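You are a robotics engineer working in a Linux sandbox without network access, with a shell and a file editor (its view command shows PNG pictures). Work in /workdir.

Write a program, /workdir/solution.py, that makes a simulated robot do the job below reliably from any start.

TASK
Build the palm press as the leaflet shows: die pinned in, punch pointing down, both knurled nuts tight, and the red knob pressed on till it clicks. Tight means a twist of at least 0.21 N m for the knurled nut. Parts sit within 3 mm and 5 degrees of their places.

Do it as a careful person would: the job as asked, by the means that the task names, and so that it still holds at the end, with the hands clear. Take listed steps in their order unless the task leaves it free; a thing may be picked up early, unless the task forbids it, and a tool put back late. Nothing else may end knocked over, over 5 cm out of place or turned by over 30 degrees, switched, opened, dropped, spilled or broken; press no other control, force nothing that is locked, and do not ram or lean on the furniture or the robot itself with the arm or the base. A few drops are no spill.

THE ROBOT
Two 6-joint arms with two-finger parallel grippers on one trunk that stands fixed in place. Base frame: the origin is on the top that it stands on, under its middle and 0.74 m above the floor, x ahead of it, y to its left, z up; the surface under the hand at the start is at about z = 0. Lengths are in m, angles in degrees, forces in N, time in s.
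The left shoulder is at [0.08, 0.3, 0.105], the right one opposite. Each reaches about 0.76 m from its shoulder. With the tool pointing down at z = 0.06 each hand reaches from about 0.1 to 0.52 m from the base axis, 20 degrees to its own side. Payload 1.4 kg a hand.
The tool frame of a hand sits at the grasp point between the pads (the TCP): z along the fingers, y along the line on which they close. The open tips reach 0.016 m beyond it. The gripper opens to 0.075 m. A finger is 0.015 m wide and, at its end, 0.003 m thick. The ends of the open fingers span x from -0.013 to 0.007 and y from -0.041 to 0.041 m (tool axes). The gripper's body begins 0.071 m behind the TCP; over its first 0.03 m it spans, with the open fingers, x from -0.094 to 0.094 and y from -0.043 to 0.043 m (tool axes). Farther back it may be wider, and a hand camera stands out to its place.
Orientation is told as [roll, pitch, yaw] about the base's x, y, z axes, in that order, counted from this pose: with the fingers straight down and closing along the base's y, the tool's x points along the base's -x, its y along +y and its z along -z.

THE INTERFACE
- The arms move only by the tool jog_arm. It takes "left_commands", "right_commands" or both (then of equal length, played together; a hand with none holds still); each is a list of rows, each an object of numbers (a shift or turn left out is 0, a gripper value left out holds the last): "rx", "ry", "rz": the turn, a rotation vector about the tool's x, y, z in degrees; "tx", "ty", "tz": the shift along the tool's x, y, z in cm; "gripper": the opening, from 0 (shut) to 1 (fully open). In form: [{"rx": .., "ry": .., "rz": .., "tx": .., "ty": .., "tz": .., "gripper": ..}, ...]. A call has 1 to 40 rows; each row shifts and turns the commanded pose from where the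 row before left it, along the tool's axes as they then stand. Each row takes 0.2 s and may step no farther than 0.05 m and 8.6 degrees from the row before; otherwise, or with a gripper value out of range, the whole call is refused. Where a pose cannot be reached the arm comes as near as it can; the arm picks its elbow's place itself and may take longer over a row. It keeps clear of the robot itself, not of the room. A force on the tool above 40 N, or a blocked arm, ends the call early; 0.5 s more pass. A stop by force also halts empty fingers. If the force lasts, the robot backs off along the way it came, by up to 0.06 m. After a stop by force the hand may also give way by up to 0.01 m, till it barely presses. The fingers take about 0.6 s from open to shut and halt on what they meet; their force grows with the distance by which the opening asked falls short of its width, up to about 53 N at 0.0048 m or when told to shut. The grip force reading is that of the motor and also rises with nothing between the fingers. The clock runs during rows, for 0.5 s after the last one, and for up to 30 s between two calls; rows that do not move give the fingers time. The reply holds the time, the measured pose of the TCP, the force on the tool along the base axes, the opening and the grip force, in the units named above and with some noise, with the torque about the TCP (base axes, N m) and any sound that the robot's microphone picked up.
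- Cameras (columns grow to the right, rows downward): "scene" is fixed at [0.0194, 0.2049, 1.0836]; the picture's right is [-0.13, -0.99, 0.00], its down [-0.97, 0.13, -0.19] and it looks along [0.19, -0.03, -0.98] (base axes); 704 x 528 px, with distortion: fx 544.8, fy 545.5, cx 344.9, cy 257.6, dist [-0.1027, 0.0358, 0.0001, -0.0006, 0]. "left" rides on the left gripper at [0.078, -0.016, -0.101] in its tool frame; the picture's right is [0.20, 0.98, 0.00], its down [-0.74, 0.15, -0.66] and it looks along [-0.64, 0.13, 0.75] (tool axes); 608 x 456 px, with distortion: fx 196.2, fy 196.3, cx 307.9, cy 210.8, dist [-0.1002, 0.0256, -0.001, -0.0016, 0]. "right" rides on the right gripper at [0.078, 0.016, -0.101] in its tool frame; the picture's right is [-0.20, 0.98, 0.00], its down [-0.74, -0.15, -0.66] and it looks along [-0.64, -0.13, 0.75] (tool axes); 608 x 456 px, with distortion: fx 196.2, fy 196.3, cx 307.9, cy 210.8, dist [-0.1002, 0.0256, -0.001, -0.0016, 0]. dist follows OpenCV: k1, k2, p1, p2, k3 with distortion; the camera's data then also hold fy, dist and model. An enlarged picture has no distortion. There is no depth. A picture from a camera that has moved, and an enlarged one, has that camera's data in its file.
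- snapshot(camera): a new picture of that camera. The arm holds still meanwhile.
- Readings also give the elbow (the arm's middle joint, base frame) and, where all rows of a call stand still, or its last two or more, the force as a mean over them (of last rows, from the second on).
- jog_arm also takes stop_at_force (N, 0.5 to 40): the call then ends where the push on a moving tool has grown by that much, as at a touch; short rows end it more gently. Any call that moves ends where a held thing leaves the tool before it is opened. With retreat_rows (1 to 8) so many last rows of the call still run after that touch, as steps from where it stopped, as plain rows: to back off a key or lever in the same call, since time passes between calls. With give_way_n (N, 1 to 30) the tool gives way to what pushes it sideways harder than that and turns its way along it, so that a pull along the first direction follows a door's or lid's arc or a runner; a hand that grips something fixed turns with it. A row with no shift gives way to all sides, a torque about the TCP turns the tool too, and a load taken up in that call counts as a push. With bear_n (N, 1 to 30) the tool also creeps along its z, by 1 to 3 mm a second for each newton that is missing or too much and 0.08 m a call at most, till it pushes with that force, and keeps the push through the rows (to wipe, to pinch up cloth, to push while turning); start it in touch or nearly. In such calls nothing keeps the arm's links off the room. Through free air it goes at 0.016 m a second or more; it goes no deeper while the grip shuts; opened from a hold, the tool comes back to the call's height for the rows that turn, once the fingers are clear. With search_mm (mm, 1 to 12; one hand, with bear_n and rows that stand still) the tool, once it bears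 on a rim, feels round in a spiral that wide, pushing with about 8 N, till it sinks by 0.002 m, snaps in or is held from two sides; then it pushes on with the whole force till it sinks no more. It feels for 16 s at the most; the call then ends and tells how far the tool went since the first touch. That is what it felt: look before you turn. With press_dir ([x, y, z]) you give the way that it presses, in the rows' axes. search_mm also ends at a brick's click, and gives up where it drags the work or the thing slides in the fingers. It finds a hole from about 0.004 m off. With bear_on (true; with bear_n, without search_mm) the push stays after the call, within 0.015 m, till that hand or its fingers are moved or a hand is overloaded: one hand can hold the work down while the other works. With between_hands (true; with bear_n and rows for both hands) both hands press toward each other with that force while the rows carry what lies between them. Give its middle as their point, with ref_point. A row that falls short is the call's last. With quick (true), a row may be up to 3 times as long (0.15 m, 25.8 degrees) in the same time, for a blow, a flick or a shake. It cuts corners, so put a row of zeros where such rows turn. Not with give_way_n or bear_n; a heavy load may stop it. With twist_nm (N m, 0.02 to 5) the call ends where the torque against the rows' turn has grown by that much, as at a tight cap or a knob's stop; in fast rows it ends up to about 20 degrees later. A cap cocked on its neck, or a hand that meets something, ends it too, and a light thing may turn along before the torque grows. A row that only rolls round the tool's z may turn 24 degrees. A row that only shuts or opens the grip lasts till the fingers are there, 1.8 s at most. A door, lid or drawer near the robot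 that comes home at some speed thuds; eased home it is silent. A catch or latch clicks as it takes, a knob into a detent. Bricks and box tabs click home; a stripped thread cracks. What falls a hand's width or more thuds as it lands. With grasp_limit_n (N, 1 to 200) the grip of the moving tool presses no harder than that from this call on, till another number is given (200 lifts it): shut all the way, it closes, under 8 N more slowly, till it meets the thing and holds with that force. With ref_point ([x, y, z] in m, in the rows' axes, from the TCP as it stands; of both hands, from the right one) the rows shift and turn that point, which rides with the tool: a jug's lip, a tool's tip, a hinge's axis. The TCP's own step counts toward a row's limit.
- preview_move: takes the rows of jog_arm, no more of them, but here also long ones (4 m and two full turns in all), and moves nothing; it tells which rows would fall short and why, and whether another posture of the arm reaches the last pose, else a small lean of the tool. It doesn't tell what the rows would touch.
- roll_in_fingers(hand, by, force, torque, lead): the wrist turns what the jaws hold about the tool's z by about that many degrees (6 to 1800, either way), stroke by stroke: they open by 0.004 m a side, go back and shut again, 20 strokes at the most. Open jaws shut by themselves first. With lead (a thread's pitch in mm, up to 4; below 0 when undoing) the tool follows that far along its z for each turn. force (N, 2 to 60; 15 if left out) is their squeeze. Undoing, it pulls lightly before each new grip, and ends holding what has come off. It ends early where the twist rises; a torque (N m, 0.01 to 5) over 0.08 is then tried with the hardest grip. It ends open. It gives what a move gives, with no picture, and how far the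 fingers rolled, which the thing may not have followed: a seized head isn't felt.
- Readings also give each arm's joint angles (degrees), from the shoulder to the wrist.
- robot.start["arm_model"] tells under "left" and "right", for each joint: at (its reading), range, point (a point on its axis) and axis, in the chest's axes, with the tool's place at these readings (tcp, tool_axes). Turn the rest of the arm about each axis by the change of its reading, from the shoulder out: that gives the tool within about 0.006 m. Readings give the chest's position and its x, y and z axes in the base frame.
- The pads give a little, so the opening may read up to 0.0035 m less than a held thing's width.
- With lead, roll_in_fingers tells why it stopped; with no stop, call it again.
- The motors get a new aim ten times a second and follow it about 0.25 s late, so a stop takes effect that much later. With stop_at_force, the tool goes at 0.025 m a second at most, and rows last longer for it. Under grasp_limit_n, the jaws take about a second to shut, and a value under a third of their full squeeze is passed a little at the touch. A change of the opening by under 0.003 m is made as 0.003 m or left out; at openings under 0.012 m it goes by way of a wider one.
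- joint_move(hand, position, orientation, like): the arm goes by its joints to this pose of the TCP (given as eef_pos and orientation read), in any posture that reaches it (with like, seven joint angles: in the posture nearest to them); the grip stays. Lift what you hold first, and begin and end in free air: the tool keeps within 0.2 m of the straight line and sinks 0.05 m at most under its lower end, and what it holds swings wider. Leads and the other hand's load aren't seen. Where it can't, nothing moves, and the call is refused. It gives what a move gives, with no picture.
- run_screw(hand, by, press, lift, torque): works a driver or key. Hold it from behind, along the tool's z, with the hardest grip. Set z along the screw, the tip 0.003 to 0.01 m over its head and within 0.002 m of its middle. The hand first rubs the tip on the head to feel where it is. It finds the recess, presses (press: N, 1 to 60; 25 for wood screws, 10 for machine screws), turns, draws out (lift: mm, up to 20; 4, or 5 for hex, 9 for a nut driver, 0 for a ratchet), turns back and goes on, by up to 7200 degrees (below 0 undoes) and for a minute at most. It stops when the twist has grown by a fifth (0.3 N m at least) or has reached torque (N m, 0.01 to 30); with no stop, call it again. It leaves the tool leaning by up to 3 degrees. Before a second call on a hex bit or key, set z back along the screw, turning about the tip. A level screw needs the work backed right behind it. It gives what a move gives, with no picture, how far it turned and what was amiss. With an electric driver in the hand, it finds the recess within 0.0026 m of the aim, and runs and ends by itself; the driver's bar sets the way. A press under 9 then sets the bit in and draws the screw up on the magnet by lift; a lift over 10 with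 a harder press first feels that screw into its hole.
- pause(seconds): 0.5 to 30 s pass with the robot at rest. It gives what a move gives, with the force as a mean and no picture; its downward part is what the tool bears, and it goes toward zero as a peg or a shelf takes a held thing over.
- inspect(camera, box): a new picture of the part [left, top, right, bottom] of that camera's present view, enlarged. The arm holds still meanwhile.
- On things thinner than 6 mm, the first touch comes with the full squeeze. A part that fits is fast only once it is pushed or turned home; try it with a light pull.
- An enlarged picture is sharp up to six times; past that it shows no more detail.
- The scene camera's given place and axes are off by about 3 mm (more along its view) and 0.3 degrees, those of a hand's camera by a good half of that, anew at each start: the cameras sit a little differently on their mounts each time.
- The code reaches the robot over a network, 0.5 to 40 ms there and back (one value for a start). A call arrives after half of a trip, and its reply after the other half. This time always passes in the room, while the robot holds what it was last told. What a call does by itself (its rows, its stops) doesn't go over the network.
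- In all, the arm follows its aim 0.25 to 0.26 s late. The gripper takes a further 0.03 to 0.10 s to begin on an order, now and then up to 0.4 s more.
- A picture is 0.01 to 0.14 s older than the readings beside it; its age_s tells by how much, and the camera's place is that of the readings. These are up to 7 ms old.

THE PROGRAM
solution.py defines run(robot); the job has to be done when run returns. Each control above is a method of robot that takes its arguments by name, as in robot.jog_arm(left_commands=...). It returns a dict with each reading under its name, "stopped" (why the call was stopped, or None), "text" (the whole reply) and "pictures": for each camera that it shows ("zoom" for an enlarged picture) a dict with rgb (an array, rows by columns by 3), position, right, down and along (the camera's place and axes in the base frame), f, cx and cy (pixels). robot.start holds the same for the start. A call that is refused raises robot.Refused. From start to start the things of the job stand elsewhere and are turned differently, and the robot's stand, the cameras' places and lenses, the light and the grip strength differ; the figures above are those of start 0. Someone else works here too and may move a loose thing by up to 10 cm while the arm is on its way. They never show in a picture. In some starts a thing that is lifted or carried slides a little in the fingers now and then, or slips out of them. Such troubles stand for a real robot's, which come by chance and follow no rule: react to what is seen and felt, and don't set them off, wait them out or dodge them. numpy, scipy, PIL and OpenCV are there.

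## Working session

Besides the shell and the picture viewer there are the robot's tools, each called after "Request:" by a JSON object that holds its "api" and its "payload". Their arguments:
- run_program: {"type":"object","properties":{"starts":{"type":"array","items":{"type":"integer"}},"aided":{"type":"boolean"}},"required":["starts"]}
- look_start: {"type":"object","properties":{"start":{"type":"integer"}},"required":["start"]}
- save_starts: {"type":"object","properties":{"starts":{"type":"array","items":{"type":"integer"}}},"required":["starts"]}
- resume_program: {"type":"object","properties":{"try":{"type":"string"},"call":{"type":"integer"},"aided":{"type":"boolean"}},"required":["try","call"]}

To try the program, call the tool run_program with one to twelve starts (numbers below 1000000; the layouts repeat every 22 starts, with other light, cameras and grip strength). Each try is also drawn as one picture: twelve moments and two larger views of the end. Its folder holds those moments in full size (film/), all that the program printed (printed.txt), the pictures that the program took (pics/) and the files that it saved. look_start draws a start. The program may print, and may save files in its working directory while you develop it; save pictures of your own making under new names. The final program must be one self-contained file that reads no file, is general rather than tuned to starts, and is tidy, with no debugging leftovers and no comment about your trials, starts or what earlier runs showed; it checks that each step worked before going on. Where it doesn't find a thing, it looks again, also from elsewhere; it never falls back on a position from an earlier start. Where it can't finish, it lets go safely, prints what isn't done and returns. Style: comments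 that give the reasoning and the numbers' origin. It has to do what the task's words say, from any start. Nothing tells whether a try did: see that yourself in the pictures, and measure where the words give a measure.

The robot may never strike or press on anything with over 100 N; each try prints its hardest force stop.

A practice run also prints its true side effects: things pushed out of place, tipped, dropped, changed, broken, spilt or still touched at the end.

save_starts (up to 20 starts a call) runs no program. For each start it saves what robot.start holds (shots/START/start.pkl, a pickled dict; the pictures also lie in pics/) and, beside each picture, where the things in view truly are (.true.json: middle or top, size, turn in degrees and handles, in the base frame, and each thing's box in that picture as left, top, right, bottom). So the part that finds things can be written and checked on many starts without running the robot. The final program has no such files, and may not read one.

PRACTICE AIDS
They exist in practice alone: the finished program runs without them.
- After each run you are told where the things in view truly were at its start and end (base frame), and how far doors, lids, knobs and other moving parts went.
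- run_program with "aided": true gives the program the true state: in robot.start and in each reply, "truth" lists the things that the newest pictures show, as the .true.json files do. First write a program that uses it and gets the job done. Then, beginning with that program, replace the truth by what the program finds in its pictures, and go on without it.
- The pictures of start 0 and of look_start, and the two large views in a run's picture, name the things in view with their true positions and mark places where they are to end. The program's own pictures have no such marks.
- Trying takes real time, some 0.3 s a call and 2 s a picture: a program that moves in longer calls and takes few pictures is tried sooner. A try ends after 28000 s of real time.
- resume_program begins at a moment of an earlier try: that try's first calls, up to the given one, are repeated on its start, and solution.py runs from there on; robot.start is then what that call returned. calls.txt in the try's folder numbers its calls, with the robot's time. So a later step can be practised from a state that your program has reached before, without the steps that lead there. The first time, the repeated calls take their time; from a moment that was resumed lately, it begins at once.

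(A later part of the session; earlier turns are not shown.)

```bash
cd /workdir/dev; grep -h "TROUBLE\|state" /workdir/runs/033_start106/log.txt | cut -c1-100 | tr '\n' ';'; echo; grep -h "TROUBLE" /workdir/runs/033_start{107,72,45}/log.txt | cut -c1-100; grep -h " touch " /workdir/runs/033_*/log.txt | head -40 | tr '\n' ';'
```

```text
102 state  x=(0,);115 TROUBLE  why=the left arm stopped: stopped in row 8 (left hand): the held thing left the tool; t;189 state  x=(1,);254 state  x=(2,);303 state  x=(3,);370 state  x=(4,);409 state  x=(5,);493 state  x=(6,);541 state  x=(7,);586 state  x=(8,);637 state  x=(9,);649 TROUBLE  why=the left hand is held 9 mm off its aim;698 state  x=(10,);714 TROUBLE  why=the knurled nut does not sit in the fingers as it was taken;719 TROUBLE  why=the knurled nut does not sit in the fingers as it was taken;878 state  x=(11,);894 TROUBLE  why=the knurled nut does not sit in the fingers as it was taken;900 TROUBLE  why=the knurled nut does not sit in the fingers as it was taken;1101 state  x=(12,);1156 state  x=(13,);
652 TROUBLE  why=the crosshead does not go in
686 TROUBLE  why=the crosshead is pushed 7 mm aside
273 TROUBLE  why=the collar is not where it was seen
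295 TROUBLE  why=no free way for the right arm
320 TROUBLE  why=the collar is held up 82 mm over its place
611 TROUBLE  why=the right arm stopped: stopped in row 9 (right hand): the held thing left the tool;
833 TROUBLE  why=the right arm stopped: stopped in row 10 (right hand): the held thing left the tool
318 touch  a=1.1mm b=-4.3mm;320 touch  a=3.6mm b=-4.3mm;496 touch  a=2.1mm b=-4.3mm;498 touch  a=2.5mm b=-5.5mm;345 touch  a=1.7mm b=-2.9mm;347 touch  a=3.1mm b=-4.4mm;500 touch  a=2.5mm b=-3.1mm;502 touch  a=4.6mm b=-4.2mm;442 touch  a=1.5mm b=0.9mm;444 touch  a=4.0mm b=-2.1mm;457 touch  a=0.2mm b=-1.6mm;459 touch  a=4.2mm b=-3.5mm;473 touch  a=0.6mm b=-3.7mm;475 touch  a=3.0mm b=-2.6mm;318 touch  a=0.3mm b=-4.9mm;320 touch  a=4.0mm b=-4.0mm;377 touch  a=0.5mm b=-4.7mm;379 touch  a=4.2mm b=-3.7mm;359 touch  a=-0.4mm b=-2.0mm;361 touch  a=3.9mm b=-3.0mm;372 touch  a=0.7mm b=-4.1mm;374 touch  a=3.9mm b=-3.4mm;359 touch  a=1.7mm b=-3.1mm;361 touch  a=5.0mm b=-2.5mm;369 touch  a=1.1mm b=-4.4mm;371 touch  a=4.6mm b=-3.4mm;365 touch  a=1.6mm b=-3.1mm;367 touch  a=4.1mm b=-4.1mm;
```

```bash
cd /workdir/dev; ls; wc -l src/*.py; cat build.py
```

```text
__pycache__
aid.py
base.py
build.py
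cal1.pkl
cal1.py
cal2.pkl
cal2.py
cal3.py
cal4.py
cal5.py
cal6.py
cal7.py
cal8.py
cmp.py
dims.py
dims2.py
e1.py
e2.py
e3.py
e4.py
e5.py
e6.py
fd.py
fd2.py
grip.py
kin.py
kin0.py
lay.py
lay2.py
lib.py
meas.py
mont.py
o_71.py
o_a.py
o_b.py
o_coil.py
o_coil2.py
o_coil3.py
o_id.py
o_l.py
o_l2.py
o_nut.py
o_oor.py
o_pale.py
o_pale2.py
o_pale3.py
o_plan.py
o_plan2.py
o_pv.py
o_pv2.py
o_pv3.py
o_pv4.py
o_relay.py
o_tr.py
o_wall.py
plot.py
pv2.pkl
room.py
src
src_029
src_030
stiff.py
stiff2.py
stops.py
sub.py
t_cal.py
t_common.py
t_pv.py
t_seq.py
t_settle.py
t_views.py
t_x.py
tl.sh
vis.py
vv.py
x0.pkl
   115 src/10_geometry.py
   161 src/20_shapes.py
   133 src/25_things.py
   140 src/30_pictures.py
   110 src/35_colours.py
   148 src/40_arm.py
   259 src/45_hand.py
   163 src/50_table.py
   262 src/55_finding.py
    96 src/60_survey.py
   572 src/70_handling.py
   114 src/80_fastening.py
   192 src/90_job.py
  2465 total
import glob,sys
src=''.join(open(f).read() for f in sorted(glob.glob('/workdir/dev/src/*.py')))
aid=open('/workdir/dev/aid.py').read()
open('/workdir/dev/lib.py','w').write(src+'\n\n'+aid)
if len(sys.argv)>1:
    extra='' if sys.argv[1]=='final' else '\n\n'+aid+'\n\n'+open(sys.argv[1]).read()
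    open('/workdir/solution.py','w').write(src.rstrip('\n')+'\n'+extra)
```

```bash
cd /workdir/dev; cat src/10_geometry.py src/20_shapes.py src/25_things.py
```

```text
import contextlib
import functools
import itertools
import re

import cv2
import numpy as np
from scipy.ndimage import percentile_filter
from scipy.optimize import least_squares
from scipy.spatial import ConvexHull
from scipy.spatial.transform import Rotation

MM = 0.001
DEG = np.pi / 180
UP = np.array([0.0, 0.0, 1.0])


class Trouble(Exception):
    """A step did not work out; the text says what was seen or felt."""


# ---------------------------------------------------------------- rigid poses

def pose(rot=np.eye(3), at=(0, 0, 0)):
    T = np.eye(4)
    T[:3, :3], T[:3, 3] = rot, at
    return T


def shift(x=0.0, y=0.0, z=0.0):
    return pose(at=(x, y, z))


def spin(angle):
    return pose(rz(angle))


def inv(T):
    return pose(T[:3, :3].T, -T[:3, :3].T @ T[:3, 3])


def apply(T, points):
    return np.asarray(points) @ T[:3, :3].T + T[:3, 3]


def turn(vector):
    return cv2.Rodrigues(np.array(vector, float))[0]


def turn_of(rot):
    return Rotation.from_matrix(rot).as_rotvec()


def rx(angle):
    return turn((angle, 0, 0))


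def ry(angle):
    return turn((0, angle, 0))


def rz(angle):
    return turn((0, 0, angle))


def tipping(direction):
    """The least turn that takes the z axis to this direction."""
    return Rotation.align_vectors([direction], [UP])[0].as_matrix()


def nudged(T, step):
    """T shifted by step[:3] and turned about its own origin by step[3:], both in world axes."""
    return pose(turn(step[3:]) @ T[:3, :3], T[:3, 3] + step[:3])


def between(A, B):
    """The step that nudges A into B."""
    return np.r_[B[:3, 3] - A[:3, 3], turn_of(B[:3, :3] @ A[:3, :3].T)]


def raised(T, height):
    return shift(z=height) @ T


def norm(vector):
    return float(np.linalg.norm(vector))


def wrap(angle):
    return (angle + np.pi) % (2 * np.pi) - np.pi


def yaw_of(T):
    return np.arctan2(T[1, 0] - T[0, 1], T[0, 0] + T[1, 1])


def lean_of(T):
    return np.arccos(np.clip(T[2, 2], -1, 1))


FINGERS_DOWN = np.diag([-1.0, 1.0, -1.0])


def hand(at, heading, tilt):
    """A tool pose: its camera faces `heading`, and the fingers lean that way by `tilt`."""
    return pose(rz(heading) @ ry(-tilt) @ FINGERS_DOWN, at)


def heading_of(T):
    return np.arctan2(-T[0, 1], T[1, 1])


def tilt_of(T):
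    return np.arctan2(-T[2, 0], -T[2, 2])


# ---------------------------------------------------------------- solids
# Every thing is a few boxes and cylinders in a frame of its own, given in mm. The same solids
# serve to draw its edges, to tell what it hides and to keep the hand clear of it.

SKIN = 0.2 * MM     # an edge lying on a solid's surface does not count as hidden by that solid


class Box:
    def __init__(self, x, y, z, paint=None, edges=True):
        self.low, self.high = np.array([x, y, z], float).T * MM
        self.paint, self.edges = paint, edges
        self.corners = np.array(list(itertools.product(*zip(self.low, self.high))))

    def outline(self, eye, step):
        """Points and directions along the edges that border a face turned to the eye."""
        points, along = [np.zeros((0, 3))], [np.zeros((0, 3))]
        for a, b, c in ((0, 1, 2), (1, 2, 0), (2, 0, 1)):
            n = max(2, int((self.high[a] - self.low[a]) / step))
            run = self.low[a] + (np.arange(n) + 0.5) / n * (self.high[a] - self.low[a])
            faces = [((self.low[k], eye[k] < self.low[k]), (self.high[k], eye[k] > self.high[k]))
                     for k in (b, c)]
            for (at_b, sees_b), (at_c, sees_c) in itertools.product(*faces):
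                if sees_b or sees_c:
                    p = np.empty((n, 3))
                    p[:, a], p[:, b], p[:, c] = run, at_b, at_c
                    points.append(p)
                    along.append(np.tile(np.eye(3)[a], (n, 1)))
        return np.vstack(points), np.vstack(along)

    def hides(self, eye, points):
        ray = points - eye
        ray[np.abs(ray) < 1e-9] = 1e-9
        a, b = (self.low + SKIN - eye) / ray, (self.high - SKIN - eye) / ray
        enter, leave = np.minimum(a, b).max(1), np.maximum(a, b).min(1)
        return (enter < leave) & (enter < 1) & (leave > 0)

    def distance(self, points):
        out = np.maximum(self.low - points, points - self.high)
        return np.linalg.norm(np.maximum(out, 0), axis=-1) + np.minimum(out.max(-1), 0)


class Cylinder:
    """Upright, from z[0] to z[1], with bevels of 45 degrees added on at its foot and its top."""

    def __init__(self, diameter, z, paint=None, at=(0, 0), edges=True, bevels=(0, 0)):
        self.centre, self.radius, self.z = np.array(at) * MM, diameter * MM / 2, np.array(z) * MM
        self.paint, self.edges, self.bevels = paint, edges, np.array(bevels) * MM
        self.corners = np.vstack([self.rim(height, 16)[0] for height in self.z + self.bevels * [-1, 1]])

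    def rim(self, height, n):
        angle = (np.arange(n) + 0.5) * 2 * np.pi / n
        out = np.c_[np.cos(angle), np.sin(angle), np.zeros(n)]
        return np.r_[self.centre, height] + self.radius * out, np.cross(UP, out), out

    def outline(self, eye, step):
        """The seen parts of both rims and the two lines where the side turns away."""
        points, along = [], []
        for height, bevel, sense in zip(self.z, self.bevels, (-1, 1)):
            p, t, out = self.rim(height, max(12, int(2 * np.pi * self.radius / step)))
            side, face = ((eye - p) * out).sum(1), (eye[2] - height) * sense
            rims = [(p, (side > 0) | (face + side * (bevel > 0) > 0))]
            if bevel:
                rims.append((p + bevel * (sense * UP - out), (face + side > 0) | (face > bevel)))
            points += [rim[seen] for rim, seen in rims]
            along += [t[seen] for _, seen in rims]
        off = eye[:2] - self.centre
        if norm(off) > 1.05 * self.radius:
            n = max(2, int((self.z[1] - self.z[0]) / step))
            run = self.z[0] + (np.arange(n) + 0.5) / n * (self.z[1] - self.z[0])
            for side in (1, -1):
                angle = np.arctan2(off[1], off[0]) + side * np.arccos(self.radius / norm(off))
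                foot = self.centre + self.radius * np.array([np.cos(angle), np.sin(angle)])
                points.append(np.c_[np.tile(foot, (n, 1)), run])
                along.append(np.tile(UP, (n, 1)))
        return np.vstack(points), np.vstack(along)

    def hides(self, eye, points):
        ray, off = points - eye, eye[:2] - self.centre
        ray[np.abs(ray) < 1e-9] = 1e-9
        a, b = (ray[:, :2] ** 2).sum(1), ray[:, :2] @ off
        square = b * b - a * (off @ off - (self.radius - SKIN) ** 2)
        root = np.sqrt(np.maximum(square, 0))
        foot, top = (self.z[0] + SKIN - eye[2]) / ray[:, 2], (self.z[1] - SKIN - eye[2]) / ray[:, 2]
        enter = np.maximum((-b - root) / a, np.minimum(foot, top))
        leave = np.minimum((-b + root) / a, np.maximum(foot, top))
        return (square > 0) & (enter < leave) & (enter < 1) & (leave > 0)

    def distance(self, points):
        side = np.linalg.norm(points[..., :2] - self.centre, axis=-1) - self.radius
        ends = np.maximum(self.z[0] - points[..., 2], points[..., 2] - self.z[1])
        return (np.hypot(np.maximum(side, 0), np.maximum(ends, 0))
                + np.minimum(np.maximum(side, ends), 0))


class Circle(Cylinder):
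    """The rim of a hole or an inlay, on a face that looks up (facing 1) or down (-1)."""

    def __init__(self, diameter, z, at=(0, 0), facing=1, paint=None):
        super().__init__(diameter, (z, z), paint, at)
        self.facing = facing

    def outline(self, eye, step):
        p, t, _ = self.rim(self.z[0], max(12, int(2 * np.pi * self.radius / step)))
        n = len(p) if (eye[2] - self.z[0]) * self.facing > 0 else 0
        return p[:n], t[:n]

    def hides(self, eye, points):
        return np.zeros(len(points), bool)

    def distance(self, points):
        return np.ones(points.shape[:-1])


class Wedge:
    """A convex piece of the robot; it hides things, but its edges are not used."""

    def __init__(self, corners):
        self.corners, self.paint, self.edges = np.array(corners, float) * MM, None, False
        planes = np.unique(ConvexHull(self.corners).equations.round(9), axis=0)
        self.normals, self.offsets = planes[:, :3], planes[:, 3]

    def hides(self, eye, points):
        rate = (points - eye) @ self.normals.T
        rate[np.abs(rate) < 1e-9] = 1e-9
        cut = -(self.normals @ eye + self.offsets) / rate
        enter, leave = np.where(rate < 0, cut, 0).max(1), np.where(rate > 0, cut, 1).min(1)
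        return enter < leave

    def distance(self, points):
        return (points @ self.normals.T + self.offsets).max(-1)


class Capsule:
    """All within `radius` of a level line along y; it is only kept clear of."""

    def __init__(self, radius, half_length, z):
        self.radius, self.line = radius * MM, Box((0, 0), (-half_length, half_length), (z, z))
        self.corners = Box((-radius, radius), (-half_length - radius, half_length + radius),
                           (z - radius, z + radius)).corners
        self.paint, self.edges = None, False

    def distance(self, points):
        return self.line.distance(points) - self.radius


def surface_points(solids, step=6 * MM):
    """Points spread over the solids' surfaces, for tests of clearance."""
    found = []
    for solid in solids:
        if isinstance(solid, Circle):
            continue
        points = [solid.corners]
        for triangle in solid.corners[ConvexHull(solid.corners).simplices]:
            n = int(max(norm(triangle[k] - triangle[k - 1]) for k in range(3)) / step * 2) + 1
            shares = [(i, j, n - i - j) for i in range(n + 1) for j in range(n + 1 - i)]
            points.append(np.array(shares) / n @ triangle)
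        points = np.vstack(points)
        first = np.unique(np.round(points / step), axis=0, return_index=True)[1]
        found.append(points[np.union1d(first, np.arange(len(solid.corners)))])
    return np.vstack(found)


# ---------------------------------------------------------------- the things of the job
# Sizes were measured in enlarged pictures. A part's frame lies in the middle of its underside,
# as it sits in the finished press; the press's x points away from the robot.

class Kind:
    """A sort of thing.

    grips: (pinch point, closing axis, width, how far below that point the fingertips may go,
    liking from 0 to 1; the little liked ones are for places that leave the hand no choice);
    rests: the other ways in which it can lie, as turns from upright (the slanted ones follow from
    the two edges that then touch the table); alike: the turns that leave it looking and working
    the same; weight: in N, from its size and metal, where it is enough to bend the arm.
    """

    def __init__(self, name, solids, count=1, grips=(), rests=(), alike=(), round_=False, weight=0.0):
        self.name, self.solids, self.count, self.round, self.weight = name, solids, count, round_, weight
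        self.grips = [(np.array(point) * MM, np.eye(3)[axis], width * MM, below * MM, liking)
                      for point, axis, width, below, liking in grips]
        self.paint = next((solid.paint for solid in solids if solid.paint), None)
        self.corners = np.vstack([solid.corners for solid in solids])
        self.middle = (self.corners.min(0) + self.corners.max(0)) / 2
        self.painted = np.vstack([solid.corners for solid in solids if solid.paint == self.paint])
        self.radius = np.linalg.norm(self.corners - self.middle, axis=1).max()
        self.rests = [self.resting(rot) for rot in (np.eye(3), *rests)]
        self.alike = [pose(rot, self.middle - rot @ self.middle) for rot in (np.eye(3), *alike)]
        self.skin = surface_points(solids, 6 * MM if grips else self.radius / 4)

    def resting(self, rot):
        """The pose on the table with this turn, its middle over the origin."""
        return pose(rot, [*-(rot @ self.middle)[:2], -(self.corners @ rot[2]).min()])


HALF_TURN, OVER, TOPPLED = rz(np.pi), ry(np.pi), ry(np.pi / 2)
POST_X, POST_Y, PIN_X, PLATE_TOP, POST_TOP, STUD_TOP = 12, 58, -26, 24, 127, 148
POSTS = [(POST_X, POST_Y), (POST_X, -POST_Y)]


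def ring(name, diameter, height, rounding, paint):
    return Kind(name, [Cylinder(diameter, (rounding, height - rounding), paint), Circle(12.9, height),
                       Circle(12.9, 0, facing=-1)], count=2, round_=True,
                grips=[((0, 0, height / 2 + 1), 1, diameter, min(height / 2 - 2, 14), 1),
                       ((0, 0, height / 2), 2, height, 9, 1), ((0, 0, height - 3), 1, diameter, 6, 0.1)],
                rests=[TOPPLED], alike=[OVER])


BASE = Kind("press base", [
    Box((-54.9, 54.9), (-84.9, 84.9), (2.6, PLATE_TOP), "green"), Circle(8.6, PLATE_TOP, (PIN_X, 0)),
    Box((30.6, 36.7), (-28.7, 28.7), (PLATE_TOP, 29.3)),
    *(Box((-5.6, 30.6), side, (PLATE_TOP, 29.3)) for side in ((22.8, 28.7), (-28.7, -22.8))),
    *(solid for at in POSTS for solid in (
        Cylinder(11.9, (PLATE_TOP, POST_TOP), at=at), Cylinder(7.85, (POST_TOP, 147.3), at=at),
        Circle(5.9, STUD_TOP, at)))])
BASE.rests = [np.eye(4)]
DIE = Kind("die", [
    Box((-18, 18), (-22, 22), (0, 19.7), "warm"), Box((-50, -18), (-12, 12), (0, 5.6), "warm"),
    Circle(9.2, 5.6, (-38, 0)), Circle(9.2, 0, (-38, 0), -1),
    Box((-4.2, 4.2), (-12.7, 12.7), (19.69, 19.7))],
    grips=[((-2, 0, 14.5), 1, 44, 7, 1), ((-2, 0, 9), 1, 44, 7, 1), ((-2, 0, 9.85), 2, 19.7, 7, 1),
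           ((0, 0, 14.5), 0, 36, 7, 0.2)],
    rests=[OVER, TOPPLED, rx(np.pi / 2), rx(-np.pi / 2)], weight=2.5)
PIN = Kind("die pin", [Cylinder(16, (17, 33.75), "red", bevels=(0, 1.25)),
                       Cylinder(8, (1.3, 17), bevels=(1.3, 0))], round_=True,
           grips=[((0, 0, 27), 1, 16, 7.5, 1)], rests=[OVER, TOPPLED, ry(77 * DEG)])
COLLAR = ring("collar", 21.8, 20, 0.25, "warm")
SPRING = ring("spring", 20.5, 40, 1.1, "warm")
SPACER = ring("spacer", 22, 28, 0.4, "pale")
RAM = Kind("ram plate", [
    Box((-16, 16), (-75, 75), (16, 30), "pale"), Box((-4, 4), (-12.5, 12.5), (0, 16)),
    Cylinder(19, (30, 38), "pale"), Circle(11.8, 38),
    *(Circle(13.2, z, (0, y), facing) for y in (POST_Y, -POST_Y) for z, facing in ((30, 1), (16, -1)))],
    grips=[((0, 0, 23), 0, 32, 10, 1), ((0, 0, 19), 2, 38, 10, 1), ((0, 0, 6), 1, 25, 7, 1),
           ((0, 0, 31.2), 1, 19, 0, 1), *(((0, y, 23), 0, 32, 10, 0.3) for y in (20, -20))],
    alike=[HALF_TURN], rests=[TOPPLED, rx(14.4 * DEG), OVER, ry(53 * DEG), ry(129 * DEG)], weight=1.7)
BY_SOCKET = 3       # the one grip of the ram plate that turns it upright from its side
CROSSHEAD = Kind("crosshead", [
    Box((-14.9, 14.9), (-74.9, 74.9), (0, 12), "green"),
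    *(Circle(bore, z, (0, y), facing) for y, bore in ((POST_Y, 9.1), (0, 11), (-POST_Y, 9.1))
      for z, facing in ((12, 1), (0, -1)))],
    grips=[((0, 0, 8), 0, 30, 5.5, 1), *(((0, y, 8), 0, 30, 5.5, 0.2) for y in (20, -20)),
           ((0, 0, 6), 2, 12, 12, 1)],
    rests=[TOPPLED], alike=[HALF_TURN, OVER, OVER @ HALF_TURN], weight=3.5)
NUT = Kind("knurled nut", [
    Cylinder(29.6, (6.7, 17), "pale", bevels=(0, 1)), Circle(15.7, 18, paint="warm"), Circle(8.6, 17.4),
    Cylinder(15.7, (0, 6.7), "warm"), Circle(8.6, 0.6, facing=-1)], count=2, round_=True,
    grips=[((0, 0, 12), 1, 29, 8.5, 1)], rests=[OVER, TOPPLED, ry(44 * DEG)])
ROD = Kind("push rod", [Cylinder(9.85, (1, 73), bevels=(1, 0)), Cylinder(7.85, (73, 84), "warm", bevels=(0, 1))],
           round_=True, grips=[((0, 0, 60), 1, 10, 12, 1)], rests=[TOPPLED])
KNOB = Kind("knob", [Cylinder(42, (15, 24), "red"), Cylinder(22, (0.2, 15), "red"),
                     Cylinder(30, (24, 27.5), "red", edges=False), Cylinder(14, (24, 30), "red", edges=False)],
            round_=True, grips=[((0, 0, 19.5), 1, 42, 10, 1)], rests=[OVER, TOPPLED, ry(56 * DEG)])
BLOCK = Kind("pin block", [Box((-50, 50), (-25, 25), (0, 22), "warm")], alike=[HALF_TURN])
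REST = Kind("wooden rest", [Box((-30, 30), (-24, 24), (0, 6), "warm"),
                            *(Box(x, (-24, 24), (0, 24), "warm") for x in ((-42, -30), (30, 42)))],
            alike=[HALF_TURN])
# The leaflet stands like a desk calendar; it is known by its green "from above" panel.
LEAFLET = Kind("leaflet", [Box((0, 3), (-210, 210), (0, 297)), Box((-0.5, 0), (-174, -67), (13, 82), "green")])
LEAFLET.rests = [LEAFLET.resting(ry(27 * DEG))]
SPOOL = Kind("spool", [Cylinder(92, (86, 90), "warm"), Cylinder(92, (0, 86), edges=False)], round_=True)
ROLL = Kind("roll", [Cylinder(124, (0, 25), "warm")], round_=True)
PARTS = [DIE, PIN, COLLAR, SPRING, RAM, SPACER, CROSSHEAD, NUT, ROD, KNOB]
LOOSE = [*PARTS, BLOCK, REST, SPOOL, ROLL]


class Thing:
    """One thing and where it is taken to be; `built` once it sits in the press."""

    def __init__(self, kind, T, score=2.0):
        self.kind, self.T, self.score, self.built = kind, T, score, False
        self.agreement = 0.0    # how well its edges fitted when it was last seen in the fingers

    @property
    def middle(self):
        return apply(self.T, self.kind.middle)

    @property
    def corners(self):
        return apply(self.T, self.kind.corners)

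    @property
    def skin(self):
        return apply(self.T, self.kind.skin)

    def overlaps(self, other):
        """Whether they take the same room; the rod has a fifth of its length in its block."""
        return (norm(self.middle - other.middle) < self.kind.radius + other.kind.radius
                and max(np.mean(a.distance(b.skin) < 2 * MM) for a, b in ((self, other), (other, self))) > 0.3)

    def distance(self, points):
        local = apply(inv(self.T), points)
        return np.min([solid.distance(local) for solid in self.kind.solids
                       if not isinstance(solid, Circle)], axis=0)
```

```bash
cd /workdir/dev; cat src/30_pictures.py src/35_colours.py src/40_arm.py
```

```text
# ---------------------------------------------------------------- measuring in pictures

class Picture:
    """A picture, its lens, and the camera's pose T (x to the right, y down, z along the view)."""

    def __init__(self, data):
        self.rgb = data["rgb"]
        self.size = np.array(self.rgb.shape[1::-1])
        u, _, v = np.linalg.svd(np.array([data["right"], data["down"], data["along"]]).T)
        self.T = self.read = pose(u @ v, data["position"])
        self.focal = np.array([data["f"], data.get("fy", data["f"])])
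        self.centre = np.array([data["cx"], data["cy"]])
        self.dist = np.array(data["dist"][:4]) if "dist" in data else np.zeros(4)
        self.smooth = cv2.GaussianBlur(self.rgb.astype(np.float32), (0, 0), 1.0)
        self.hiders = []    # (solids, pose) of whatever is known to stand in the view

    @property
    def eye(self):
        return self.T[:3, 3]

    def project(self, points):
        local = apply(inv(self.T), points)
        x, y = (local[..., k] / np.maximum(local[..., 2], 1e-3) for k in (0, 1))
        k1, k2, p1, p2 = self.dist
        r2 = np.minimum(x * x + y * y, 9.0)
        k = 1 + k1 * r2 + k2 * r2 * r2
        return np.stack([x * k + 2 * p1 * x * y + p2 * (r2 + 2 * x * x),
                         y * k + p1 * (r2 + 2 * y * y) + 2 * p2 * x * y], -1) * self.focal + self.centre

    def rays(self, pixels):
        flat = (np.reshape(pixels, (-1, 1, 2)) - self.centre) / self.focal
        flat = cv2.undistortPoints(flat, np.eye(3), self.dist)[:, 0]
        return np.c_[flat, np.ones(len(flat))] @ self.T[:3, :3].T

    def on_level(self, pixels, z):
        """Where the pixels' rays meet the level z; far away if they never do."""
        rays = self.rays(pixels)
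        return self.eye + rays * (z - self.eye[2]) / np.minimum(rays[:, 2:], -1e-3)

    def shows(self, points, border=3):
        """Which points lie inside the frame and behind nothing known."""
        pixels = self.project(points)
        shown = ((pixels > border) & (pixels < self.size - 1 - border)).all(1)
        shown &= (points - self.eye) @ self.T[:3, 2] > 0.01
        for solids, T in self.hiders:
            shown &= ~hidden(solids, T, self.eye, points)
        return shown


@functools.cache
def ball_round(*solids):
    """The middle of a ball that holds the solids, and its radius squared."""
    corners = np.vstack([solid.corners for solid in solids])
    return corners.mean(0), 1.05 * ((corners - corners.mean(0)) ** 2).sum(1).max()


def hidden(solids, T, eye, points):
    # Only rays that pass through the ball round the solids need a closer test.
    middle, square = ball_round(*solids)
    way, rays = apply(T, middle) - eye, points - eye
    hid = (rays @ way) ** 2 > (way @ way - square) * np.einsum("ij,ij->i", rays, rays)
    if hid.any():
        back = inv(T)
        eye, points = apply(back, eye), apply(back, points[hid])
        hid[hid] = np.any([solid.hides(eye, points) for solid in solids], axis=0)
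    return hid


def outline(solids, T, picture, spacing=4):
    """Points every few pixels along the edges in view, their pixels and their normals there."""
    eye = apply(inv(T), picture.eye)
    drawn = [solid.outline(eye, spacing * norm(eye - solid.corners.mean(0)) / picture.focal[0])
             for solid in solids if solid.edges]
    points = apply(T, np.vstack([p for p, _ in drawn]))
    along = np.vstack([t for _, t in drawn]) @ T[:3, :3].T
    shown = picture.shows(points) & ~hidden(solids, T, picture.eye, points)
    points, along = points[shown], along[shown]
    pixels = picture.project(points)
    run = picture.project(points + 0.1 * MM * along) - pixels
    run /= np.linalg.norm(run, axis=1, keepdims=True) + 1e-12
    return points, pixels, np.c_[-run[:, 1], run[:, 0]]


def find_edges(picture, pixels, normals, reach):
    """Along each normal: how far off the likeliest change of colour lies, and how sharp it is."""
    steps = np.arange(-reach - 1, reach + 1.01, 0.5)
    across = (pixels[:, None] + steps[:, None] * normals[:, None]).astype(np.float32)
    aside = (normals[:, None, ::-1] * [1, -1]).astype(np.float32)
    colour = sum(cv2.remap(picture.smooth, across + np.float32(k) * aside, None, cv2.INTER_CUBIC,
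                           borderMode=cv2.BORDER_REPLICATE) for k in (-1.5, 0, 1.5)) / 3
    slope, steps = np.linalg.norm(colour[:, 2:] - colour[:, :-2], axis=2), steps[1:-1]
    before, here, after = slope[:, :-2], slope[:, 1:-1], slope[:, 2:]
    nearness = np.exp(-0.5 * (steps[1:-1] / (0.7 * reach)) ** 2)
    merit = np.where((here >= before) & (here > after), np.sqrt(here) * nearness, 0)
    best = np.arange(len(merit)), merit.argmax(1)
    a, b, c = before[best], here[best], after[best]
    offset = steps[1:-1][best[1]] + 0.25 * (a - c) / np.minimum(a - 2 * b + c, -1e-6)
    return offset, np.where(merit[best] > 0, b, 0)


def spread(across, up, lean, yaw):
    """The covariance of a pose from its deviations in mm and degrees."""
    return np.diag(np.r_[np.array([across, across, up]) * MM, np.array([lean, lean, yaw]) * DEG] ** 2)


def fit(solids, T, pictures, covariance, reaches=(12, 8, 5, 3, 3, 2), about=(0, 0, 0)):
    """Move the solids till their edges lie on those of the pictures.

    The search narrows through `reaches` (pixels), and the pose is held to T by `covariance`,
    which counts from the point `about` of the solids' frame. Returns the pose, the share of
    edge points that agree within a pixel, and the new covariance.
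    """
    start, prior, agreement = T @ pose(at=about), np.linalg.inv(covariance), 0.0
    now, information = start, prior
    for reach in reaches:
        rows, offsets, sharpness = [], [], []
        for picture in pictures:
            points, pixels, normals = outline(solids, now @ pose(at=-np.array(about)), picture)
            if len(points):
                pull = np.stack([((picture.project(points + 1e-5 * axis) - pixels) * normals).sum(1)
                                 for axis in np.eye(3)], axis=1) / 1e-5
                rows.append(np.c_[pull, np.cross(points - now[:3, 3], pull)])
                offset, sharp = find_edges(picture, pixels, normals, reach)
                offsets.append(offset)
                sharpness.append(sharp)
        if sum(map(len, rows)) < 10:
            return T, 0.0, covariance
        J, offset, sharp = np.vstack(rows), np.concatenate(offsets), np.concatenate(sharpness)
        step, gone = np.zeros(6), between(start, now)
        for scale in np.array([0.6, 0.4, 0.25, 0.25]) * reach:
            # Faint and stray edges count less. Neighbouring points err alike, so each one is
            # taken as good to 2 pixels only.
            weight = np.clip((sharp - 1.5) / 5, 0, 1) / (1 + ((offset - J @ step) / scale) ** 2) ** 2 / 4
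            information = (J.T * weight) @ J + prior
            step = np.linalg.solve(information, (J.T * weight) @ offset - prior @ gone)
        now = nudged(now, step)
        agreement = np.mean((np.abs(offset - J @ step) < 1) & (sharp > 3))
    return now @ pose(at=-np.array(about)), agreement, np.linalg.inv(information)


# ---------------------------------------------------------------- finding things in pictures

def ramp(value, low, high):
    return np.clip((value - low) / (high - low), 0, 1)


def table_colour(picture):
    """The table is grey, so its median colour in a wide picture gives the light's cast."""
    grid = np.mgrid[0.1:0.45:0.02, -0.5:0.5:0.02, 0:1].reshape(3, -1).T
    columns, rows = picture.project(grid[picture.shows(grid)]).astype(int).T
    return np.median(picture.smooth[rows, columns] if len(rows) > 20
                     else picture.smooth.reshape(-1, 3), axis=0)


def paints(image, grey, window):
    """For each pixel, how surely (0 to 1) it is red, warm (brass, yellow, wood), green or pale.

    Pale is what outshines the table within `window` pixels, so that sunlit patches do not count.
    """
    r, g, b = np.moveaxis(np.log(image * (grey.mean() / grey).astype(np.float32) + 12), 2, 0)
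    red = ramp(r - g, 0.35, 0.55) * ramp((r - g) - (g - b), 0.15, 0.35)
    warm = ramp(r - b, 0.25, 0.45) * ramp(g - b, 0.12, 0.25) * (1 - red)
    green = ramp(g - r, 0.12, 0.25) * ramp(g - b, -0.08, 0.0)
    g = np.ascontiguousarray(g)
    # The opening alone would take the shadows round things for the table's own brightness.
    step = max(int(window / 8), 1)
    table = np.maximum(cv2.morphologyEx(g, cv2.MORPH_OPEN, np.ones((int(window) | 1,) * 2, np.uint8)),
                       cv2.resize(percentile_filter(g[::step, ::step], 35, 15), g.shape[::-1]))
    pale = ramp(g - table, 0.2, 0.4) * (1 - np.maximum(np.maximum(red, warm), green))
    return {"green": green, "red": red, "pale": pale, "warm": warm}


def blots(image, window):
    """What is a fifth lighter or darker than the `window` pixels round it, whatever its paint."""
    green = np.uint8(np.clip(image[..., 1], 0, 255))
    odd = np.abs(np.log((green + 12.0) / (cv2.medianBlur(green, int(window) | 1) + 12.0))) > 0.2
    return cv2.morphologyEx(np.uint8(odd), cv2.MORPH_CLOSE, np.ones((5, 5), np.uint8))


class Clues:
    """A picture shrunk to `grain` metres a pixel at some point: its paints, and its edges by direction."""

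    def __init__(self, picture, point, grain):
        self.picture = picture
        depth = max((point - picture.eye) @ picture.T[:3, 2], 0.03)
        self.scale = float(np.clip(depth / picture.focal[0] / grain, 0.1, 1))
        image = cv2.resize(picture.rgb, None, fx=self.scale, fy=self.scale,
                           interpolation=cv2.INTER_AREA).astype(np.float32)
        # No pale part is over 45 mm wide.
        self.paints = paints(image, picture.grey, 45 * MM / depth * picture.focal[0] * self.scale)
        light = cv2.GaussianBlur(np.log(image + 12), (0, 0), 0.7)
        dx, dy = (cv2.Sobel(light, -1, 1 - k, k) / 8 for k in (0, 1))
        self.edges = []
        for angle in np.arange(8) * np.pi / 8:
            c, s = np.float32(np.cos(angle)), np.float32(np.sin(angle))
            across = np.linalg.norm(dx * c + dy * s, axis=2) - np.linalg.norm(dy * c - dx * s, axis=2)
            self.edges.append(ramp(across, 0.01, 0.12))

    def shrunk(self, pixels):
        return (pixels + 0.5) * self.scale - 0.5

    def stencil(self, kind, T, corner, size):
        """Masks of where each paint of the kind shows, and (under None) of the whole thing."""
        masks = {}
        for solid in kind.solids:
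            shape = self.shrunk(self.picture.project(apply(T, solid.corners))) - corner
            hull = cv2.convexHull((np.clip(shape, -2000, 2000) * 16).astype(np.int32))
            for paint in {solid.paint, None}:
                cv2.fillConvexPoly(masks.setdefault(paint, np.zeros(size[::-1], np.uint8)), hull, 1, shift=4)
        return masks

    def match(self, kind, T, reach):
        """Slide the thing, as it would look at T, up to `reach` shrunk pixels each way.

        Returns the best merit (edges where it has edges, its paint inside and none round it;
        1 at most) and the shift in pixels of the picture.
        """
        _, pixels, normals = outline(kind.solids, T, self.picture, 2 / self.scale)
        if len(pixels) < 12:
            return 0.0, np.zeros(2)
        pixels = np.round(self.shrunk(pixels)).astype(int)
        corner, size = pixels.min(0) - 4, np.ptp(pixels, axis=0) + 9

        def window(image, outside):
            move = np.float32([[1, 0, reach - corner[0]], [0, 1, reach - corner[1]]])
            return cv2.warpAffine(image, move, tuple(size + 2 * reach), flags=cv2.INTER_NEAREST,
                                  borderValue=outside)

        span = 2 * reach + 1
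        edges = [window(image, 0.3) for image in self.edges]
        bins = np.round(np.arctan2(normals[:, 1], normals[:, 0]) / (np.pi / 8)).astype(int) % 8
        merit = sum(edges[k][y:y + span, x:x + span] for (x, y), k in zip(pixels - corner, bins)) / len(bins)
        masks = self.stencil(kind, T, corner, size)
        inside = masks[kind.paint]
        band = (cv2.dilate(masks[None], np.ones((7, 7), np.uint8))
                - cv2.dilate(masks[None], np.ones((3, 3), np.uint8)))
        template = (inside / max(inside.sum(), 1) - band / max(band.sum(), 1)).astype(np.float32)
        merit += cv2.matchTemplate(window(self.paints[kind.paint], 0.5), template, cv2.TM_CCORR)
        _, best, _, at = cv2.minMaxLoc(merit)
        return best / 2, (np.array(at) - reach) / self.scale

    def slide(self, kind, T, distance):
        """The merit and pose of the thing after sliding it up to `distance` over the table."""
        middle = apply(T, kind.middle)
        depth = max((middle - self.picture.eye) @ self.picture.T[:3, 2], 0.03)
        merit, move = self.match(kind, T, int(distance / depth * self.picture.focal[0] * self.scale) + 1)
        found = self.picture.on_level(self.picture.project(middle) + move, middle[2])[0]
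        return merit, pose(at=found - middle) @ T

# ---------------------------------------------------------------- the arms
# Link lengths and joint ranges are those of robot.start["arm_model"], taken to the posture with
# the upper arm upright and the fingers down. Its third joint is fixed and is left out here.

ARM_BASE = {"left": np.array([0.06, 0.3, 0.105]), "right": np.array([0.06, -0.3, 0.105])}
MIRROR = {"left": 1.0, "right": -1.0}
SHOULDER_OUT, UPPER_ARM, FOREARM, WRIST_DROP = 0.02, 0.264, np.array([0.245, 0.0, 0.06]), 0.074
WRIST_TO_TCP = np.array([0.044, 0.0, 0.1663])
JOINT_LOW = np.array([-148, -88, 2, -88, 2, -118]) * DEG
JOINT_HIGH = np.array([173, 118, 175, 88, 178, 118]) * DEG
STIFFNESS = np.array([80, 80, 80, 5, 5, 5])     # N m per radian, measured by pressing on the table
FULL_GAP = 0.075


def rotations(axis, angles):
    """One rotation matrix about x, y or z (axis 0, 1, 2) for each angle."""
    b, c = (axis + 1) % 3, (axis + 2) % 3
    R = np.zeros((len(angles), 3, 3))
    R[:, axis, axis] = 1
    R[:, b, b] = R[:, c, c] = np.cos(angles)
    R[:, c, b] = np.sin(angles)
    R[:, b, c] = -R[:, c, b]
    return R


def forward(side, q):
    """Tool poses, and the shoulder, elbow and two wrist points, for rows of joint angles."""
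    q, s = np.atleast_2d(q), MIRROR[side]
    swing = rotations(2, -s * q[:, 0])
    pitch = np.cumsum(q[:, 1:4] - [0, np.pi / 2, np.pi / 2], axis=1)
    upper, fore, wrist = (swing @ rotations(1, pitch[:, k]) for k in range(3))
    links = [swing[:, :, 0] * SHOULDER_OUT, upper[:, :, 2] * UPPER_ARM, fore @ FOREARM,
             -wrist[:, :, 2] * WRIST_DROP]
    joints = ARM_BASE[side] + np.cumsum(np.stack(links, axis=1), axis=1)
    T = np.tile(np.eye(4), (len(q), 1, 1))
    T[:, :3, :3] = (wrist @ rotations(0, s * (q[:, 4] - np.pi / 2))
                    @ rotations(2, s * q[:, 5]) @ FINGERS_DOWN)
    T[:, :3, 3] = joints[:, 3] + T[:, :3, :3] @ WRIST_TO_TCP
    return T, joints


def inverse(side, T):
    """Joint angles (elbow up) for tool poses; NaN where the arm is too short."""
    T, s = np.reshape(T, (-1, 4, 4)), MIRROR[side]
    wrist = T[:, :3, 3] - T[:, :3, :3] @ WRIST_TO_TCP - ARM_BASE[side]
    swing = np.arctan2(wrist[:, 1], wrist[:, 0])
    M = rotations(2, -swing) @ T[:, :3, :3] @ FINGERS_DOWN
    pitch = np.arctan2(M[:, 0, 2], M[:, 2, 2])
    sway, roll = -np.arcsin(np.clip(M[:, 1, 2], -1, 1)), np.arctan2(M[:, 1, 0], M[:, 1, 1])
    out = np.hypot(wrist[:, 0], wrist[:, 1]) - SHOULDER_OUT + WRIST_DROP * np.sin(pitch)
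    up = wrist[:, 2] + WRIST_DROP * np.cos(pitch)
    span = np.hypot(out, up)
    cosine = (UPPER_ARM ** 2 + span ** 2 - FOREARM @ FOREARM) / (2 * UPPER_ARM * span)
    upper = np.arctan2(out, up) - np.arccos(np.where(np.abs(cosine) <= 1, cosine, np.nan))
    fore = (np.arctan2(FOREARM[2], FOREARM[0])
            - np.arctan2(up - UPPER_ARM * np.cos(upper), out - UPPER_ARM * np.sin(upper)))
    return np.c_[-s * swing, upper, fore - upper + np.pi / 2, pitch - fore + np.pi / 2,
                 s * sway + np.pi / 2, s * roll]


def joint_room(q):
    """How far the joint nearest to its end is from it; below zero out of reach."""
    return np.nan_to_num(np.minimum(q - JOINT_LOW, JOINT_HIGH - q).min(-1), nan=-1.0)


def read_pose(reply, side):
    rot = Rotation.from_euler("xyz", reply[side + "_orientation"], degrees=True).as_matrix()
    return pose(rot @ FINGERS_DOWN, reply[side + "_eef_pos"])


class ArmError:
    """Where the hand truly is for given readings, learnt anew from pictures of the press.

    Terms: a zero error for each joint, sag of the four joints that carry weight, a shift and a
    lean of the arm's foot, and the seat of the camera on the hand.
    """

    # What to expect before any picture: the wrist carries most of the "2 to 6 degrees", and the
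    # camera's seat is off by "a good half" of 3 mm and 0.3 degrees.
    SPREAD = np.r_[np.array([2.0, 1.0, 1.0, 3.0, 3.0, 3.0]) * DEG,
                   np.array([0.75, 1.2, 4.5, 4.5]) * DEG,
                   np.array([30.0, 30.0, 6.0]) * MM, np.array([0.5, 1.0]) * DEG,
                   np.full(3, 1.5 * MM), np.full(3, 0.2 * DEG)]

    def __init__(self, side, mount):
        self.side, self.mount = side, mount
        self.forget()

    def forget(self):
        self.terms, self.sightings = np.zeros(len(self.SPREAD)), []

    def recentre(self):
        """Shift the world so that the arm's foot stands where it is said to; returns that shift."""
        move = shift(*-self.terms[10:12])
        self.sightings = [(q, move @ camera, weight) for q, camera, weight in self.sightings]
        self.terms[10:12] = 0
        return move

    def tool(self, q, terms=None):
        x = self.terms if terms is None else terms
        q = np.atleast_2d(q)
        T, joints = forward(self.side, q)
        # Sag follows the lever of the hand's weight, which acts about 0.07 m beyond the wrist.
        lever = (joints[:, 3] + 0.07 * T[:, :3, 2])[:, None] - joints
        swing = -MIRROR[self.side] * q[:, :1]
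        ahead = lever[..., 0] * np.cos(swing) + lever[..., 1] * np.sin(swing)
        aside = lever[:, 3:, 1] * np.cos(swing) - lever[:, 3:, 0] * np.sin(swing)
        bent = q + x[:6]
        bent[:, 1:5] += x[6:10] * np.c_[ahead[:, :3], -MIRROR[self.side] * aside]
        foot = ARM_BASE[self.side]
        stand = pose(turn((x[13], x[14], 0)), foot + x[10:13]) @ pose(at=-foot)
        return stand @ forward(self.side, bent)[0]

    def seat(self, terms=None):
        """The camera's pose in the tool's frame."""
        return nudged(self.mount, (self.terms if terms is None else terms)[15:])

    def joints(self, T):
        """The readings at which the tool truly has the poses T; NaN where it cannot have them."""
        T = np.reshape(T, (-1, 4, 4))
        aim, q = T, inverse(self.side, T)
        for _ in range(4):
            reached = self.tool(np.nan_to_num(q))
            aim = np.where(np.isnan(q).any(1)[:, None, None], aim, aim @ np.linalg.inv(reached) @ T)
            q = inverse(self.side, aim)
        q[np.abs(reached - T).max((1, 2)) > 2 * MM] = np.nan
        return q

    def learn(self, q, camera, covariance):
        """Add one sighting (the camera's true pose at readings q) and fit all terms again."""
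        slack = np.diag(np.r_[np.full(3, 0.3 * MM), np.full(3, 0.08 * DEG)] ** 2)
        weight = np.linalg.cholesky(np.linalg.inv(covariance + slack)).T
        self.sightings.append((q, camera, weight))
        Q, C, W = (np.array(column) for column in zip(*self.sightings[-40:]))

        def misfit(scaled):
            x = scaled * self.SPREAD
            P = self.tool(Q, x) @ self.seat(x)
            off = np.c_[P[:, :3, 3] - C[:, :3, 3],
                        turn_of(P[:, :3, :3] @ C[:, :3, :3].transpose(0, 2, 1))]
            off = np.einsum("nij,nj->ni", W, off)
            # A sighting that is many deviations out is a misfit and counts less.
            damp = (1 + (off ** 2).sum(1, keepdims=True) / 30) ** -0.25
            return np.r_[(off * damp).ravel(), scaled]

        self.terms = least_squares(misfit, self.terms / self.SPREAD, max_nfev=8).x * self.SPREAD
```

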